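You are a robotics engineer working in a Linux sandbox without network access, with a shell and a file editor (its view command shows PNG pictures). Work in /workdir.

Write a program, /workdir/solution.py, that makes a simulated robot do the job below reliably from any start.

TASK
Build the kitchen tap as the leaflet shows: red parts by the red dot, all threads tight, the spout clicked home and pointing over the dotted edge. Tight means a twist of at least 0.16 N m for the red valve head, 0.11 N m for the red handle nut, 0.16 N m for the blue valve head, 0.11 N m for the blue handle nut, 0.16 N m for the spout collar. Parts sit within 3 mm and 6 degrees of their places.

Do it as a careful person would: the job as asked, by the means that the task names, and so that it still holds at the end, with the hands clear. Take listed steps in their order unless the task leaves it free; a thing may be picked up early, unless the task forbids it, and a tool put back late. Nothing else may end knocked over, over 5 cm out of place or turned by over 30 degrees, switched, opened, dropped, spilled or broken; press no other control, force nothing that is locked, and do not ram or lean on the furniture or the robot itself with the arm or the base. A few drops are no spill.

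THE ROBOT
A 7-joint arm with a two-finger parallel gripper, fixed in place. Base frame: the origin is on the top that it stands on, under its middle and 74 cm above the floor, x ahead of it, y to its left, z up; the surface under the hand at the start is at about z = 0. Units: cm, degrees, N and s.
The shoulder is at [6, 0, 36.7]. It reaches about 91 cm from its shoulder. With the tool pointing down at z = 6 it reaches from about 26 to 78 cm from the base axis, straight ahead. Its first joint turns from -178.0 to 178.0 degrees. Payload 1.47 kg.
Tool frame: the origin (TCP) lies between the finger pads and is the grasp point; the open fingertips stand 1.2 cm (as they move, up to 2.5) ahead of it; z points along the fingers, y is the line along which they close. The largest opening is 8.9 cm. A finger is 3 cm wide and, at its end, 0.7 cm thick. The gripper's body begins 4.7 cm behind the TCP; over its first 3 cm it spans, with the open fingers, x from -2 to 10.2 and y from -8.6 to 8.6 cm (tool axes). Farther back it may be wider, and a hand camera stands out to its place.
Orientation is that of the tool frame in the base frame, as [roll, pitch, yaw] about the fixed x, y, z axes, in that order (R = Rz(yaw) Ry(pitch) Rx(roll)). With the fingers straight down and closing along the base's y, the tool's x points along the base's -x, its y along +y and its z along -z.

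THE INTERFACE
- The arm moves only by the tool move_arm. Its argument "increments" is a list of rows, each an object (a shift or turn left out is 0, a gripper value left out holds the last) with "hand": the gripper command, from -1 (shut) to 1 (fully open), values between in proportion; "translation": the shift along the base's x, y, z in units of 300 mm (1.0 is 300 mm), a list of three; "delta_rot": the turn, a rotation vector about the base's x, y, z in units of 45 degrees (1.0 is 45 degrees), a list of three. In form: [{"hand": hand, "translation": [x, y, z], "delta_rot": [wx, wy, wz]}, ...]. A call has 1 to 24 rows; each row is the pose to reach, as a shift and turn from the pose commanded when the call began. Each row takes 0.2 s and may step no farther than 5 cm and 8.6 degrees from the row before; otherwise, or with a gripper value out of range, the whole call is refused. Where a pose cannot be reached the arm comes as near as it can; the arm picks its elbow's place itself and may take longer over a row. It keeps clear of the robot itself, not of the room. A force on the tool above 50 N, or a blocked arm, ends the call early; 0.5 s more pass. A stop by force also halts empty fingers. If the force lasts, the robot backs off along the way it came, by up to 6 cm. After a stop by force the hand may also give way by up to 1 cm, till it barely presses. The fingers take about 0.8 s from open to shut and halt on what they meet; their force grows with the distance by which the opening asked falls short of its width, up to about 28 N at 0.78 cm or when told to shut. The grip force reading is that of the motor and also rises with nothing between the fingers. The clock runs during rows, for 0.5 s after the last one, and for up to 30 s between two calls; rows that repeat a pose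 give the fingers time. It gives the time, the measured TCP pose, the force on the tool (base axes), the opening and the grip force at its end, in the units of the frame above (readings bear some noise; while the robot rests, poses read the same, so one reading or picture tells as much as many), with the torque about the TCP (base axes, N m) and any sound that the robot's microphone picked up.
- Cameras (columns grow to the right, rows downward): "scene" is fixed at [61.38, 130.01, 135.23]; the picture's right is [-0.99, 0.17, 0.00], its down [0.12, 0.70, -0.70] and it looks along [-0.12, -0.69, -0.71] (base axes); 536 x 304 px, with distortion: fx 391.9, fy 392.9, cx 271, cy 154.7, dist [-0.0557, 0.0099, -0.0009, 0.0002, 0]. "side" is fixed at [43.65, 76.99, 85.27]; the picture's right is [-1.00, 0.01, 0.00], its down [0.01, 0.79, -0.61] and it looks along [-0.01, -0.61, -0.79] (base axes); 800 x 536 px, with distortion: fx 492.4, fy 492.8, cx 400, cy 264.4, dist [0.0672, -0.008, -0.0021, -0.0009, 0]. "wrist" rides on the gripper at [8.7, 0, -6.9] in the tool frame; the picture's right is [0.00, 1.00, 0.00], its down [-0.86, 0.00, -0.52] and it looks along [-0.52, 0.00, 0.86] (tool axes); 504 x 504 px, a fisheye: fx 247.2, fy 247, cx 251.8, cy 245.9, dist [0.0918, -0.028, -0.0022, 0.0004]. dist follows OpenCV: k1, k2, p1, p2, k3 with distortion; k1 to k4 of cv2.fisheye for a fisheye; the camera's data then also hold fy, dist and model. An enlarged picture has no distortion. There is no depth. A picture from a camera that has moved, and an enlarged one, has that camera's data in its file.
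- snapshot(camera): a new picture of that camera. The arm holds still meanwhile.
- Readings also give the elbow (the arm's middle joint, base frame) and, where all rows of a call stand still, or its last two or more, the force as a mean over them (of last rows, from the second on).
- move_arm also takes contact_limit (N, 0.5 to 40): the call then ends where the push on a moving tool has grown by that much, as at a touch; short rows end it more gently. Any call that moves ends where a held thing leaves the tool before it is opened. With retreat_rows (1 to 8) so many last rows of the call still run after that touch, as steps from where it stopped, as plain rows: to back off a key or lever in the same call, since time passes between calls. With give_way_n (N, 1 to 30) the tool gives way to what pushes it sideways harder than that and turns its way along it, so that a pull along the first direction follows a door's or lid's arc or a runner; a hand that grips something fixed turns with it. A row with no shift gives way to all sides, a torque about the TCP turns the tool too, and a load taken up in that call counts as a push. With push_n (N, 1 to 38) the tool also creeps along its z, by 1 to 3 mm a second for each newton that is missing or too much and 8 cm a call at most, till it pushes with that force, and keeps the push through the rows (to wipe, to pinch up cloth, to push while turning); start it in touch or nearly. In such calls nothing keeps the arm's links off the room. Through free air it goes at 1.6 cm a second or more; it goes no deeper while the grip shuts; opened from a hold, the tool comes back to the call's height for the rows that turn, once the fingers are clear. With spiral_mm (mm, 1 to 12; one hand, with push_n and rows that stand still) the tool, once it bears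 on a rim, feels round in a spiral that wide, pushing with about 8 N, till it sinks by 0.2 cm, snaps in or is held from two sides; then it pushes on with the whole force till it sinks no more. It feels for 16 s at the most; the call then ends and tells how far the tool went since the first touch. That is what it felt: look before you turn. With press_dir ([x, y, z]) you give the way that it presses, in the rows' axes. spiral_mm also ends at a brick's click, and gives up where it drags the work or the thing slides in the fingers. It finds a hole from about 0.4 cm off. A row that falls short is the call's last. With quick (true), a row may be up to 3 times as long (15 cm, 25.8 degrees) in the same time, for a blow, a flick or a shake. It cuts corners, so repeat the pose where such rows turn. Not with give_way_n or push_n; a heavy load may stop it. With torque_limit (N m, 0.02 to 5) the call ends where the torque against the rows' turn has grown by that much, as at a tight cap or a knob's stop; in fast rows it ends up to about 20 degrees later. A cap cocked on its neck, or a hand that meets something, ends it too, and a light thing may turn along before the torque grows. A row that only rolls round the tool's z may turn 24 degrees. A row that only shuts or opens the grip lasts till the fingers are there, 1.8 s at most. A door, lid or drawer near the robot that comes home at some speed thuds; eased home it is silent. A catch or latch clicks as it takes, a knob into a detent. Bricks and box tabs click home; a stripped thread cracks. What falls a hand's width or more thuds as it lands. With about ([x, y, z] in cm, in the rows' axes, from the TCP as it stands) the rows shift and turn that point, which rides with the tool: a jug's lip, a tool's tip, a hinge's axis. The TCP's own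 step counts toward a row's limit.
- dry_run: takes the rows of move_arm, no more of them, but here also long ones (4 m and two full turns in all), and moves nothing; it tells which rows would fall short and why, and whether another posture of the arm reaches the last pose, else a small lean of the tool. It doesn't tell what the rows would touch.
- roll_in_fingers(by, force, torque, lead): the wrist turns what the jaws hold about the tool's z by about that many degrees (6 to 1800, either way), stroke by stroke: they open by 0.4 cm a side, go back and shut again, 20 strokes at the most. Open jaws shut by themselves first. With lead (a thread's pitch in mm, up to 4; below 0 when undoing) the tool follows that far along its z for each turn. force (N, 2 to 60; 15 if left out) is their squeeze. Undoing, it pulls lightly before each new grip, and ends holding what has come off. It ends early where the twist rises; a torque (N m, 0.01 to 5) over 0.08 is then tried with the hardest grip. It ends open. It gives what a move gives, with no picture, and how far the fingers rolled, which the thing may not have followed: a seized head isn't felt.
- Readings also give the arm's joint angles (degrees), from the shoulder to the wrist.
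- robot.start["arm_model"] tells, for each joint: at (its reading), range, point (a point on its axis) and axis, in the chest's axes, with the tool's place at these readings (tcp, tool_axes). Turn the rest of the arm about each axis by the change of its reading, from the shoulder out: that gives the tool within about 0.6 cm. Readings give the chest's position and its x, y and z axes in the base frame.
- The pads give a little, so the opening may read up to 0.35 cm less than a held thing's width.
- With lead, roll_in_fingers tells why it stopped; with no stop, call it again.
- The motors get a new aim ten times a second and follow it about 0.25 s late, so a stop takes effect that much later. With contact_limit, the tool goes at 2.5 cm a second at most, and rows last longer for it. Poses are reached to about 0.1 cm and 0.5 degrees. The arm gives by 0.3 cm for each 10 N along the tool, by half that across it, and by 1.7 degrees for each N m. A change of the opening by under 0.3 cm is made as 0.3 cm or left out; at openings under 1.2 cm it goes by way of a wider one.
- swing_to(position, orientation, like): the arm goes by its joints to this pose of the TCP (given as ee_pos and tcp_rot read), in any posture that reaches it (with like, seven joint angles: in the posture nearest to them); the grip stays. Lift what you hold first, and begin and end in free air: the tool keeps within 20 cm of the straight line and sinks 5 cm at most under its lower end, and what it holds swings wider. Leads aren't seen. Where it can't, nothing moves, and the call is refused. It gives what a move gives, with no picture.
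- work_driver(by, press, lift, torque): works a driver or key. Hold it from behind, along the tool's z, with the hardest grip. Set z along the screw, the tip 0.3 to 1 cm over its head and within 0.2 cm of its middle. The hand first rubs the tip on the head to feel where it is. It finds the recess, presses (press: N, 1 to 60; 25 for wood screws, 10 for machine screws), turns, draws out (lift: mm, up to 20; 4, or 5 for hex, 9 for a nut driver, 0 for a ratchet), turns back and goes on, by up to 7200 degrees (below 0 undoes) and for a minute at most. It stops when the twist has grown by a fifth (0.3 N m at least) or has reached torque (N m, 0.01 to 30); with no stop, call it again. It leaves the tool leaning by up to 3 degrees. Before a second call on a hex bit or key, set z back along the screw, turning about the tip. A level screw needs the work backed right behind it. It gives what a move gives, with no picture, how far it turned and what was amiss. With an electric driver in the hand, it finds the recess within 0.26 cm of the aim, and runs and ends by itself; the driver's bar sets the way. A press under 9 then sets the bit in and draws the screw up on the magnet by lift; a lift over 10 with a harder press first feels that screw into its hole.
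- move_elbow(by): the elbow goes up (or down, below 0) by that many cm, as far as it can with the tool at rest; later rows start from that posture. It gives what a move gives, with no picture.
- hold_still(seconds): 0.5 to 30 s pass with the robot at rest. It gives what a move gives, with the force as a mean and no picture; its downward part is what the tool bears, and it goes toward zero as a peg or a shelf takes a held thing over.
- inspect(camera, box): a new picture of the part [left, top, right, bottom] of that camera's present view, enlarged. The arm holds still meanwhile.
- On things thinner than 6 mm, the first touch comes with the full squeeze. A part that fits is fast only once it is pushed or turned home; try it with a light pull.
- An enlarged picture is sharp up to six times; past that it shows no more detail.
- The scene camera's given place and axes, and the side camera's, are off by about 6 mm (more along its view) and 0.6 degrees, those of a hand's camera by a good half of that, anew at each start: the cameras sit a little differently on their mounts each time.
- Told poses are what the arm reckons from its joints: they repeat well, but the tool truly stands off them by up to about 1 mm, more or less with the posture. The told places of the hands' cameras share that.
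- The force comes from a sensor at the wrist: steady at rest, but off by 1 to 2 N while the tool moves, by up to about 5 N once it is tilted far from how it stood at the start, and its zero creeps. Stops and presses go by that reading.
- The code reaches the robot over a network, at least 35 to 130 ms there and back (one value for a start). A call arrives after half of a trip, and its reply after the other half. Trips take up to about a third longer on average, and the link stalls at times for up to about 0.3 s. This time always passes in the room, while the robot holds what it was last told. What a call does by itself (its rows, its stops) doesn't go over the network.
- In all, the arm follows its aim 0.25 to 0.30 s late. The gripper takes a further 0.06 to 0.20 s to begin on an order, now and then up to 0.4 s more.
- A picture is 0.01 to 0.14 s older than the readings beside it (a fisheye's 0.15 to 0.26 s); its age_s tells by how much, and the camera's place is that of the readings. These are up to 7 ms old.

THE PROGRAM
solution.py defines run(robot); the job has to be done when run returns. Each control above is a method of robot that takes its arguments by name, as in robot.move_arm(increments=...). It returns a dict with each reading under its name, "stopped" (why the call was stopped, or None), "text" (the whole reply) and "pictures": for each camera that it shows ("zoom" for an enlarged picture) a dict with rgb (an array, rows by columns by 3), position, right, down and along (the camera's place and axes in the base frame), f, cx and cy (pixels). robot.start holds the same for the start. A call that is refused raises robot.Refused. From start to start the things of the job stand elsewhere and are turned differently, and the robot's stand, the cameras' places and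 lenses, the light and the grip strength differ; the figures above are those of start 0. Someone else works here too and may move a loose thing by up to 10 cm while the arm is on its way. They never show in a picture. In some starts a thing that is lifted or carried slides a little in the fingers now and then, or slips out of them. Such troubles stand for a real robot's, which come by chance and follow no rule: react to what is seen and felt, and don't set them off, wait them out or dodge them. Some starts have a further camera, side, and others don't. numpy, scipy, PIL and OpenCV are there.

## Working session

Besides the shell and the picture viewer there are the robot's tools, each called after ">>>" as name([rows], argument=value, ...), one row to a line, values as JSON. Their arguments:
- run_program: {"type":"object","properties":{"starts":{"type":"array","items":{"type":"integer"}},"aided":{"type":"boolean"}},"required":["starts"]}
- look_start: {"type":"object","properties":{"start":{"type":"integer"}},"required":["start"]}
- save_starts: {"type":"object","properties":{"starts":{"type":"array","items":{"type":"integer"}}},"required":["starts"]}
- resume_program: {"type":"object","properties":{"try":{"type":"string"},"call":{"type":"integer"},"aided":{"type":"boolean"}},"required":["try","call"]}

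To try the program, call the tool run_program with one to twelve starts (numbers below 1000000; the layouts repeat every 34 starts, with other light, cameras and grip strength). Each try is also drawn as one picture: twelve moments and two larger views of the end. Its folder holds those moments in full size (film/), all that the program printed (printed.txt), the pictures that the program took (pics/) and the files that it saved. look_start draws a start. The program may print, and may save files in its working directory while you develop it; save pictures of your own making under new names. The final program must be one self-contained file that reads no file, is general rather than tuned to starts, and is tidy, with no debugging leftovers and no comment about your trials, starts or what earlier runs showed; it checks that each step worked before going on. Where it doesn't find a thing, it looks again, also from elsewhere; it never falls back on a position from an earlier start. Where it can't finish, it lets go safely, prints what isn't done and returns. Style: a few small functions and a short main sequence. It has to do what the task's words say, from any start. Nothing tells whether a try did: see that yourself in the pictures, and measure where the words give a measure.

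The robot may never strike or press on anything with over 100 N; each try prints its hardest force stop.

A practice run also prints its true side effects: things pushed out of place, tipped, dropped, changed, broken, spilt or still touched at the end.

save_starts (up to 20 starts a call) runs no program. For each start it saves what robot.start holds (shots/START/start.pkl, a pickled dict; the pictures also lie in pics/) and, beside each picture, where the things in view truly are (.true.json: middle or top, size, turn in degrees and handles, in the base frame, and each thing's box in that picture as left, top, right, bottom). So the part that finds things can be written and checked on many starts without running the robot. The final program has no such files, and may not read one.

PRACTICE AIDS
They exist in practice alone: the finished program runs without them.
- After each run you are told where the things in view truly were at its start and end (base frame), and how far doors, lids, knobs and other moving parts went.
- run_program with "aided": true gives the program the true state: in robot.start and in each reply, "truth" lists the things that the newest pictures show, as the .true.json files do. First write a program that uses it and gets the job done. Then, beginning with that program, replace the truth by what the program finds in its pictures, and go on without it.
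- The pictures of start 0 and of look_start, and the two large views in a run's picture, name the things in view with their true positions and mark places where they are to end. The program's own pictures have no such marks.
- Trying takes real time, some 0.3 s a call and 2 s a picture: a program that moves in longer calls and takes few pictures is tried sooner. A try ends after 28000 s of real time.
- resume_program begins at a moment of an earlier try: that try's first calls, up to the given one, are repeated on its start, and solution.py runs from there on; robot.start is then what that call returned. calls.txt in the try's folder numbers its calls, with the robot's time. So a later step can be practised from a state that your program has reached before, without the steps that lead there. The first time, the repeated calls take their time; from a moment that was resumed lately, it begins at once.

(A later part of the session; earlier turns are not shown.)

View /workdir/t.png

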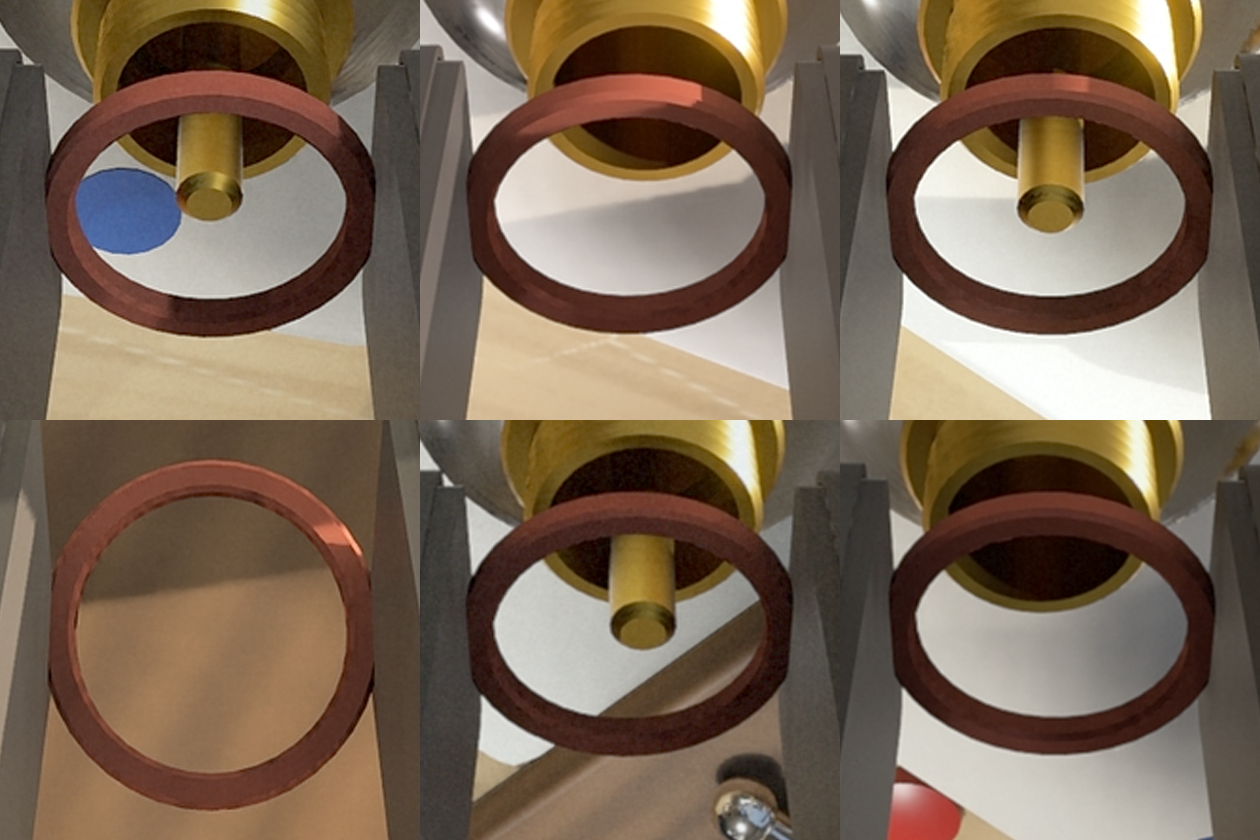

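```bash
cd /workdir; wc -l src/*; cat src/p1* src/p2*
```

```text
  136 src/p1_geometry.py
  310 src/p2_shapes.py
  194 src/p3_vision.py
  304 src/p4_finding.py
  216 src/p5_arm.py
  175 src/p6_looking.py
  144 src/p7_planning.py
  339 src/p8_handling.py
 1818 total
"""Builds the kitchen tap of the leaflet.

Lengths are in cm and angles in degrees. A pose is a 4 x 4 matrix in the base frame; a part's own
frame lies in its middle, with z along its axis, upward as it sits on the tap.
"""
import collections
import dataclasses
import functools
import itertools

import cv2
import numpy as np
from scipy.spatial.transform import Rotation
import sys; sys.path.insert(0, '/workdir'); from dbg import say, extra, keep, keep_views, state  #D

X, Y, Z = np.eye(3)
FLAT = X + Y
inverse = np.linalg.inv


class Trouble(Exception):
    """A step did not go as it should."""


class Lost(Trouble):
    """A step that there is no point in trying again."""


# ---------------------------------------------------------------- geometry

def norm(v):
    return np.sqrt(np.einsum("...i,...i", v, v))


def unit(v):
    return v / (norm(v)[..., None] + 1e-12)


def wrap(angle, period=360):
    return (angle + period / 2) % period - period / 2


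def heading(v):
    return np.degrees(np.arctan2(v[..., 1], v[..., 0]))


def angle_between(a, b):
    return np.degrees(np.arccos(np.clip((unit(a) * unit(b)).sum(-1), -1, 1)))


def shift(v):
    pose = np.tile(np.eye(4), np.shape(v)[:-1] + (1, 1))
    pose[..., :3, 3] = v
    return pose


def turn(axis, angle=1.0):
    vector = np.asarray(angle, float)[..., None] * axis
    pose = np.tile(np.eye(4), vector.shape[:-1] + (1, 1))
    matrices = Rotation.from_rotvec(vector.reshape(-1, 3), degrees=True).as_matrix()
    pose[..., :3, :3] = matrices.reshape(vector.shape[:-1] + (3, 3))
    return pose


def turn_between(start, end):
    """The rotation vector, in base axes, that leads from one pose to the other."""
    change = end[..., :3, :3] @ np.swapaxes(start[..., :3, :3], -1, -2)
    return Rotation.from_matrix(change).as_rotvec(degrees=True)


def place_of(pose):
    return pose[..., :3, 3]


def axis_of(pose):
    return pose[..., :3, 2]


def tilt_of(pose):
    return angle_between(axis_of(pose), Z)


def carry(pose, points):
    """Points given in the pose's frame, in the outer frame."""
    return points @ np.swapaxes(pose[..., :3, :3], -1, -2) + pose[..., None, :3, 3]


def local(pose, points):
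    return (points - pose[:3, 3]) @ pose[:3, :3]


def turned(pose, vector):
    """The pose, turned in place by a rotation vector in base axes."""
    return shift(place_of(pose)) @ turn(vector) @ shift(-place_of(pose)) @ pose


def aligned(pose, axis):
    """The pose, turned the shortest way till its z lies along the axis."""
    hinge = unit(np.cross(axis_of(pose), axis) + 1e-9 * X)
    return turned(pose, hinge * angle_between(axis_of(pose), axis))


def grid(*ranges):
    return np.stack(np.meshgrid(*ranges, indexing="ij"), -1).reshape(-1, len(ranges))


def disc(radius, step):
    line = np.arange(-round(radius / step), round(radius / step) + 1) * step
    points = grid(line, line, [0.0])
    return points[norm(points) <= radius + step / 2]


def box(pose, half, corner=0.0):
    """An obstacle; with corners rounded by its half width it is a cylinder."""
    return pose, np.array(half, float), corner


def cylinder(pose, radius, low, high):
    return box(pose @ shift(Z * (low + high) / 2), (radius, radius, (high - low) / 2), radius)


def distances(obstacles, points, within=3.0):
    """How far the points lie from the nearest obstacle; beyond the given range it may be infinite."""
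    least = np.full(points.shape[:-1], np.inf)
    for pose, half, corner in obstacles:
        near = norm(points - place_of(pose)) < norm(half) + within
        beyond = abs(local(pose, points[near])) - half
        aside = np.maximum(norm(np.maximum(beyond[:, :2] + corner, 0)) - corner, 0)
        least[near] = np.minimum(least[near], np.hypot(aside, np.maximum(beyond[:, 2], 0)))
    return least


def gaps(obstacles, poses, balls):
    """How far each ball (x, y, z, radius), riding on each pose, stays off the table and the obstacles."""
    points = carry(poses, balls[:, :3])
    return np.minimum(points[..., 2], distances(obstacles, points, balls[:, 3] + 3)) - balls[:, 3]


# ---------------------------------------------------------------- what the things look like

BRASS, RED, BLUE, PLAIN = range(4)
CELL = 0.02
RAY_STEPS = np.geomspace(0.08, 6, 24)[:, None]


class Shape:
    """Sharp edges, round walls whose outline depends on the view, and coloured spots."""

    def __init__(self, spacing=0.1, round_about_z=False):
        self.spacing, self.round_about_z = spacing, round_about_z
        self.edges, self.walls, self.spots = np.zeros((0, 7)), np.zeros((0, 10)), np.zeros((0, 7))
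        self.solid, self.centres = None, np.zeros((1, 3))

    def add_line(self, corners, weight=1.0):
        for a, b in zip(np.array(corners[:-1], float), np.array(corners[1:], float)):
            count = int(norm(b - a) / self.spacing) + 1
            points = a + np.outer((np.arange(count) + 0.5) / count, b - a)
            rest = np.tile([*unit(b - a), weight * norm(b - a) / count], (count, 1))
            self.edges = np.vstack([self.edges, np.hstack([points, rest])])

    def add_rim(self, pose, radius, weight=1.0):
        count = max(12, int(2 * np.pi * radius / self.spacing))
        ring = turn(Z, np.arange(count) * 360 / count)
        weights = np.full((count, 1), weight * 2 * np.pi * radius / count)
        rows = [carry(pose, ring[:, :3, 0] * radius), ring[:, :3, 1] @ pose[:3, :3].T, weights]
        self.edges = np.vstack([self.edges, np.hstack(rows)])

    def add_wall(self, pose, profile, weight=1.0):
        """Profile rows are radius, height and, if the stretch from there on is fainter, its weight."""
        for a, b in zip(profile[:-1], profile[1:]):
            step = np.subtract(b[:2], a[:2])
            count = int(norm(step) / self.spacing) + 1
            share = weight * (a[2] if len(a) > 2 else 1) * norm(step) / count
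            for k in range(count if step[1] > 0 else 0):
                radius, height = a[:2] + step * (k + 0.5) / count
                centre = place_of(pose) + axis_of(pose) * height
                row = [*centre, *axis_of(pose), radius, *unit(step)[::-1] * [1, -1], share]
                self.walls = np.vstack([self.walls, row])

    def add_spots(self, pose, radius, slope, colour):
        """A ring of spots whose surface faces outward (slope 0), up (90) or down (-90)."""
        ring = turn(Z, np.arange(0, 360, 30))[:, :3, 0]
        normals = ring * np.cos(np.radians(slope)) + Z * np.sin(np.radians(slope))
        rows = [carry(pose, ring * radius), normals @ pose[:3, :3].T, np.full((12, 1), colour)]
        self.spots = np.vstack([self.spots, np.hstack(rows)])

    def set_solid(self, profile):
        """The turned body, one about each of the centres, that hides what lies behind it."""
        solid = np.zeros((1000, 200), np.uint8)
        cv2.fillPoly(solid, [np.int32([[p[0] / CELL, p[1] / CELL + 500] for p in profile])], 1)
        self.solid = cv2.erode(solid, np.ones((5, 5))) > 0

    def hidden(self, points, rays):
        if self.solid is None:
            return np.zeros(len(points), bool)
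        nearest = self.centres[norm(points[:, None] - self.centres).argmin(1)]
        along = (points - nearest)[:, None] + rays[:, None] * RAY_STEPS
        rows = np.clip(along[..., 2] / CELL + 500, 0, 999).astype(int)
        columns = np.clip(norm(along[..., :2]) / CELL, 0, 199).astype(int)
        return self.solid[rows, columns].any(1)

    def outline(self, eye):
        """The edges seen from the eye: their points, the directions across them, their weights."""
        centre, axis, (radius, outward, upward, share) = *np.split(self.walls[:, :6], 2, 1), self.walls[:, 6:].T
        height = ((eye - centre) * axis).sum(1)
        facing = eye - centre - axis * height[:, None]
        cosine = (radius - upward * height / outward) / (norm(facing) + 1e-9)
        rows = [self.edges]
        for side in (-1, 1):
            sine = side * np.sqrt(np.clip(1 - cosine ** 2, 0, 1))
            out = unit(facing) * cosine[:, None] + np.cross(axis, unit(facing)) * sine[:, None]
            points, normals = centre + out * radius[:, None], out * outward[:, None] + axis * upward[:, None]
            tangents = np.cross(normals, unit(eye - points))
            rising = abs((tangents * (axis * outward[:, None] - out * upward[:, None])).sum(1))
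            weights = share * np.where(self.round_about_z, rising, np.maximum(rising, 0.7))
            rows.append(np.column_stack([points, tangents, weights])[abs(cosine) < 1])
        points, tangents, weights = np.split(np.vstack(rows), [3, 6], 1)
        rays = unit(eye - points)
        across = np.cross(tangents, rays)
        seen = ~self.hidden(points, rays)
        return points[seen], unit(across)[seen], (weights[:, 0] * norm(across))[seen]

    def visible_spots(self, eye):
        rays = unit(eye - self.spots[:, :3])
        seen = ((rays * self.spots[:, 3:6]).sum(1) > 0.3) & ~self.hidden(self.spots[:, :3], rays)
        return self.spots[seen, :3], self.spots[seen, 6].astype(int)


def turned_shape(profile, rims, spots, wall=1.0):
    """A part made on a lathe. Heights count from its foot; rims are (radius, height, weight)."""
    shape = Shape(round_about_z=True)
    shape.foot = -max(p[1] for p in profile) / 2
    shape.profile = [(p[0], p[1] + shape.foot, *p[2:]) for p in profile]
    shape.add_wall(np.eye(4), shape.profile, wall)
    shape.set_solid(shape.profile)
    for radius, height, weight in rims:
        shape.add_rim(shift(Z * (height + shape.foot)), radius, weight)
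    for radius, height, slope, colour in spots:
        shape.add_spots(shift(Z * (height + shape.foot)), radius, slope, colour)
    return shape


def head_shape(colour):
    return turned_shape(
        [(0, 1), (1.24, 1), (1.24, 0), (1.6, 0), (1.6, 1), (1.45, 1, 0), (1.45, 2.7), (1.1, 2.7), (1.1, 3.4),
         (0.94, 3.6), (0.6, 3.6), (0.6, 4.1), (0.45, 4.1), (0.45, 5.7), (0.29, 5.7), (0.29, 6.52), (0.2, 6.6), (0, 6.6)],
        [(1.25, 0, 1), (1.59, 0.02, 1), (1.59, 0.99, 0.5), (1.1, 2.7, 0.7), (1.1, 3.4, 0.5), (0.94, 3.6, 0.5),
         (0.6, 3.6, 0.7), (0.59, 4.06, 0.5), (0.44, 5.66, 0.7), (0.21, 6.6, 1)],
        [(1.6, 0.5, 0, BRASS), (1.45, 1.8, 0, BRASS), (1.3, 2.7, 90, BRASS), (0.45, 4.9, 0, BRASS),
         (1.42, 0, -90, BRASS), (1.1, 3.0, 0, colour), (1.1, 3.2, 0, colour), (0.8, 3.6, 90, colour)])


def nut_shape(colour):
    return turned_shape(
        [(0, 1), (0.3, 1), (0.3, 0), (1.12, 0, 0.5), (1.12, 1), (1.04, 1.05), (1.04, 1.3), (0.8, 1.46),
         (0.4, 1.57), (0, 1.6)],
        [(0.32, 0, 1), (1.12, 0, 0.7), (1.06, 1.05, 0.7), (1.04, 1.3, 1)],
        [(0.8, 1.46, 60, colour), (0.5, 1.55, 75, colour), (1.04, 1.2, 0, colour), (0.7, 0, -90, PLAIN)])


def handle_shape():
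    shape = turned_shape([(0.5, 0), (1.05, 0, 0.3), (1.05, 1.55), (1, 1.6), (0.5, 1.6)],
                         [(0.5, 1.6, 2), (1.04, 1.58, 1), (0.5, 0, 1), (1.02, 0.03, 0.3)], [(0.8, 1.6, 90, PLAIN)])
    shape.round_about_z = False
    ball = [(0.52 * np.sin(a), 2.3 - 0.52 * np.cos(a)) for a in np.linspace(0.7, 3.1, 14)]
    for spin in range(0, 360, 90):
        shape.add_wall(turn(Z, spin) @ shift(Z * 0.15) @ turn(Y, 90), [(0.33, 1.1)] + ball, 0.6)
    return shape


def spout_bend(angle):
    return shift(X * 5) @ turn(Y, angle) @ shift(X * -5)


def spout_shape(stem_only):
    """The spout's frame lies where its stem begins to bend, with x towards the outlet."""
    shape = Shape(0.25, stem_only)
    shape.foot = -13.5
    shape.add_wall(np.eye(4), [(0.83, -9.7), (0.83, 0)])
    if stem_only:
        return shape
    for angle in np.arange(3.75, 180, 7.5):
        shape.add_wall(spout_bend(angle), [(0.83, -0.33), (0.83, 0.33)])
    shape.add_wall(shift(X * 10), [(1.03, -2.13), (1.03, -0.44)])
    for height in (-2.13, -0.44):
        shape.add_rim(shift([10, 0, height]), 1.03, 0.4)
    return shape


SEALS = (-12.9, -12.3)
SOCKET_PITCH, DECK, SHOULDER, MOUTH = 9.0, 4.5, 7.1, 8.2
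BOARD = np.array([13, 12, 1.2])
LEAFLET_LEAN = turn(X, 29)
DOT = np.array([9.1, 5.08, DECK])


def rectangle(half_x, half_y, corner=0.0):
    """A rectangle without its rounded corners."""
    shape = Shape(0.3)
    for side in (-1, 1):
        shape.add_line([(corner - half_x, side * half_y, 0), (half_x - corner, side * half_y, 0)])
        shape.add_line([(side * half_x, corner - half_y, 0), (side * half_x, half_y - corner, 0)])
    return shape


def leaflet_shape():
    shape = Shape(0.5)
    shape.add_line(carry(LEAFLET_LEAN, np.array([(-21, 0, 30), (-21, 0, 0), (21, 0, 0), (21, 0, 30)])))
    return shape


def tap_shape(with_sockets):
    """The body, with x from the blue to the red socket and y towards the dots; z counts from the table."""
    shape = Shape() if with_sockets else rectangle(13.5, 6, 0.8)
    shape.edges[:, :3] += [0, 1.14, DECK - 0.12]
    shape.centres = np.outer([-1, 0, 1], X * SOCKET_PITCH)
    profile = [(0, DECK), (1.5, DECK), (1.5, 7), (1.4, SHOULDER), (1.18, SHOULDER), (1.18, 8.1), (1.1, MOUTH),
               (0.935, MOUTH), (0.935, 5), (0, 5)]
    shape.set_solid(profile)
    for centre in shape.centres if with_sockets else ():
        shape.add_wall(shift(centre), profile[1:3])
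        for radius, height, weight in [(0.935, MOUTH, 2), (1.5, 7, 0.5), (1.5, DECK, 0.7)]:
            shape.add_rim(shift(centre + Z * height), radius, weight)
    for side, colour in ((-1, BLUE), (1, RED)):
        shape.add_rim(shift(DOT * [side, 1, 1]), 0.75, 1 if with_sockets else 3)
    return shape


SHAPES = {
    "rosette": turned_shape(
        [(1.56, 0), (2.8, 0), (2.8, 0.83), (2.5, 1), (2, 1.1), (1.56, 1.11)],
        [(1.56, 1.11, 1.5), (2.8, 0.83, 1), (1.56, 0, 1), (2.8, 0, 0.3)], [(2.1, 1.1, 90, PLAIN)], 0.4),
    "plunger": turned_shape(
        [(0, 0), (0.86, 0), (0.86, 0.86), (0.3, 0.86), (0.3, 3.68), (0.2, 3.8), (0, 3.8)],
        [(0.86, 0.04, 0.6), (0.86, 0.48, 0.5), (0.86, 0.86, 1), (0.3, 3.68, 1), (0.2, 3.8, 0.5)],
        [(0.6, 0.86, 90, BRASS), (0.3, 2, 0, BRASS), (0.3, 3, 0, BRASS)]),
    "gasket": turned_shape(
        [(1.23, 0), (1.5, 0), (1.5, 0.3), (1.23, 0.3)],
        [(1.23, 0.27, 1), (1.23, 0.03, 1), (1.5, 0.03, 1), (1.5, 0.27, 1)], [(1.37, 0.3, 90, RED)]),
    "red head": head_shape(RED),
    "blue head": head_shape(BLUE),
    "collar": turned_shape(
        [(1.24, 0), (1.8, 0), (1.8, 1.14), (1.34, 1.88), (1, 1.88), (0.93, 1), (1.24, 1)],
        [(1, 1.88, 1.5), (1.34, 1.88, 1.5), (1.8, 1.14, 0.7), (1.8, 0, 0.5), (1.24, 0, 1), (0.95, 1, 0.5)],
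        [(1.17, 1.88, 90, PLAIN), (1.8, 0.6, 0, PLAIN), (1.5, 0, -90, PLAIN)], 0.4),
    "shroud": turned_shape(
        [(1.85, 0), (2.14, 0), (2.04, 3), (1.98, 3.9), (1.87, 4.45), (1.7, 4.9), (1.34, 5.5), (0.7, 5.5), (0.7, 5),
         (1.2, 5), (1.7, 3)],
        [(1.34, 5.5, 1.5), (0.7, 5.5, 1.5), (2.14, 0, 0.5), (1.9, 0, 1)],
        [(1, 5.5, 90, PLAIN), (2.1, 2, 0, PLAIN)], 0.5),
    "handle": handle_shape(),
    "red nut": nut_shape(RED),
    "blue nut": nut_shape(BLUE),
    "spout": spout_shape(False),
    "stem": spout_shape(True),
    "board": rectangle(*BOARD[:2], 1.5),
    "leaflet": leaflet_shape(),
    "deck": tap_shape(False),
    "sockets": tap_shape(True),
}



# ---------------------------------------------------------------- how the parts go together

@dataclasses.dataclass
class Kind:
    """Heights on the tap are those of the part's foot, counted from the table."""
    bulk: list  # cylinders round the part: radius, from and to which height
    tilts: tuple  # at which tilts it may come to rest
    width: float  # between the fingers
    grips: list  # height on the part, and depth between the fingers
    entry: float  # where it first meets the tap
    caught: float  # from where on it may be let go
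    seat: float  # where it ends
    probe: tuple  # the opening at which the fingertips land on it, and at which height on it
    twist: float = 0  # N m to which it is screwed down
    lead: float = 0  # mm by which its thread sinks in a turn
    pinch: float = 0  # the opening asked to hold it


HEAD = Kind([(1.6, 0, 2.7), (1.1, 2.7, 3.6), (0.55, 3.6, 6.6)], (0, 92, 106), 3.2, [(1.85, 0.7)],
            9.7, 8.4, 7.4, (0, 6.6), 0.22, 2)
NUT = Kind([(1.13, 0, 1.6)], (0, 38, 90, 180), 2.26, [(0.7, 0.45)], 14, 13.9, 13.1, (0, 1.6), 0.15, 1)
KINDS = {
    "rosette": Kind([(2.8, 0, 1.1)], (0, 12, 22, 180), 5.6, [(0.65, 0.55)], MOUTH, 6.7, 4.7, (4, 1.1)),
    "plunger": Kind([(0.86, 0, 0.86), (0.3, 0.86, 3.8)], (0, 95), 0.6, [(3.4, 0.7)], MOUTH, 7, 5.9, (0, 3.8)),
    "gasket": Kind([(1.5, 0, 0.3)], (0, 20), 3, [(0.1, 0.25)], MOUTH, 7.85, 7.15, (2.7, 0.3), pinch=2.6),
    "collar": Kind([(1.8, 0, 1.88)], (0, 25, 90, 180), 3.6, [(0.7, 0.5)], MOUTH, 8.4, 7.4, (0, 1.88), 0.22, 2),
    "blue head": HEAD,
    "red head": HEAD,
    "shroud": Kind([(2.14, 0, 5.5)], (0, 20, 92, 180), 4.2, [(2.8, 0.8)], 14, 7.6, 5.85, (1.5, 5.5)),
    "handle": Kind([(2.8, 0.4, 1.6)], (0, 180), 4.4, [(0.95, 0.7)], 14, 12.6, 11.5, (1.3, 1.6)),
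    "blue nut": NUT,
    "red nut": NUT,
    "spout": Kind([(0.83, 0, 13.5)], (0,), 1.66, [(13.5, 0.5), (10, 1)], 9.3, 8.5, 6, (0, 19.3)),
}
SPOUT_IN_BLOCK = dataclasses.replace(KINDS["spout"], entry=4.7, caught=3.5, seat=1.2)
BLUE_SIDE, MIDDLE, RED_SIDE = -1, 0, 1
SIDES = {BLUE_SIDE: "by the blue dot", MIDDLE: "in the middle", RED_SIDE: "by the red dot"}
LEAFLET = [
    ("rosette", BLUE_SIDE), ("rosette", MIDDLE), ("rosette", RED_SIDE),
    ("plunger", BLUE_SIDE), ("plunger", RED_SIDE),
    ("gasket", BLUE_SIDE), ("gasket", MIDDLE), ("gasket", RED_SIDE),
    ("collar", MIDDLE), ("blue head", BLUE_SIDE), ("red head", RED_SIDE),
    ("shroud", BLUE_SIDE), ("shroud", RED_SIDE),
    ("handle", BLUE_SIDE), ("handle", RED_SIDE),
    ("blue nut", BLUE_SIDE), ("red nut", RED_SIDE),
    ("spout", MIDDLE),
]


@dataclasses.dataclass(eq=False)
class Thing:
    name: str
    pose: np.ndarray
    score: float = 1.0
    failures: int = 0

    @property
    def kind(self):
        return KINDS[self.name]

    def obstacles(self):
        if self.name == "handle":
            return [box(self.pose @ turn(Z, 45), (2.15, 2.15, 0.8), 0.5)]
        foot = self.pose @ shift(Z * SHAPES[self.name].foot)
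        bends = np.arange(15, 200, 30) if self.name == "spout" else ()
        return ([cylinder(foot, *piece) for piece in self.kind.bulk]
                + [cylinder(self.pose @ spout_bend(angle), 0.9, -1.4, 1.4) for angle in bends])

    def balls(self):
        """Balls along the axes of its obstacles."""
        return np.array([[*carry(pose, Z[None] * height)[0], half[0]] for pose, half, _ in self.obstacles()
                         for height in np.linspace(-1, 1, int(half[2]) + 2) * max(half[2] - half[0], 0)])

    def hull(self):
        """Small balls all over its obstacles."""
        ring = turn(Z, np.arange(0, 360, 45))[:, :3, 0]
        points = np.vstack([carry(pose, ring * half[0] + Z * height) for pose, half, _ in self.obstacles()
                            for height in np.linspace(-1, 1, int(half[2] / 1.5) + 2) * half[2]])
        return np.column_stack([points, np.full(len(points), 0.2)])


def obstacles_of(things):
    return [obstacle for thing in things for obstacle in thing.obstacles()]
```

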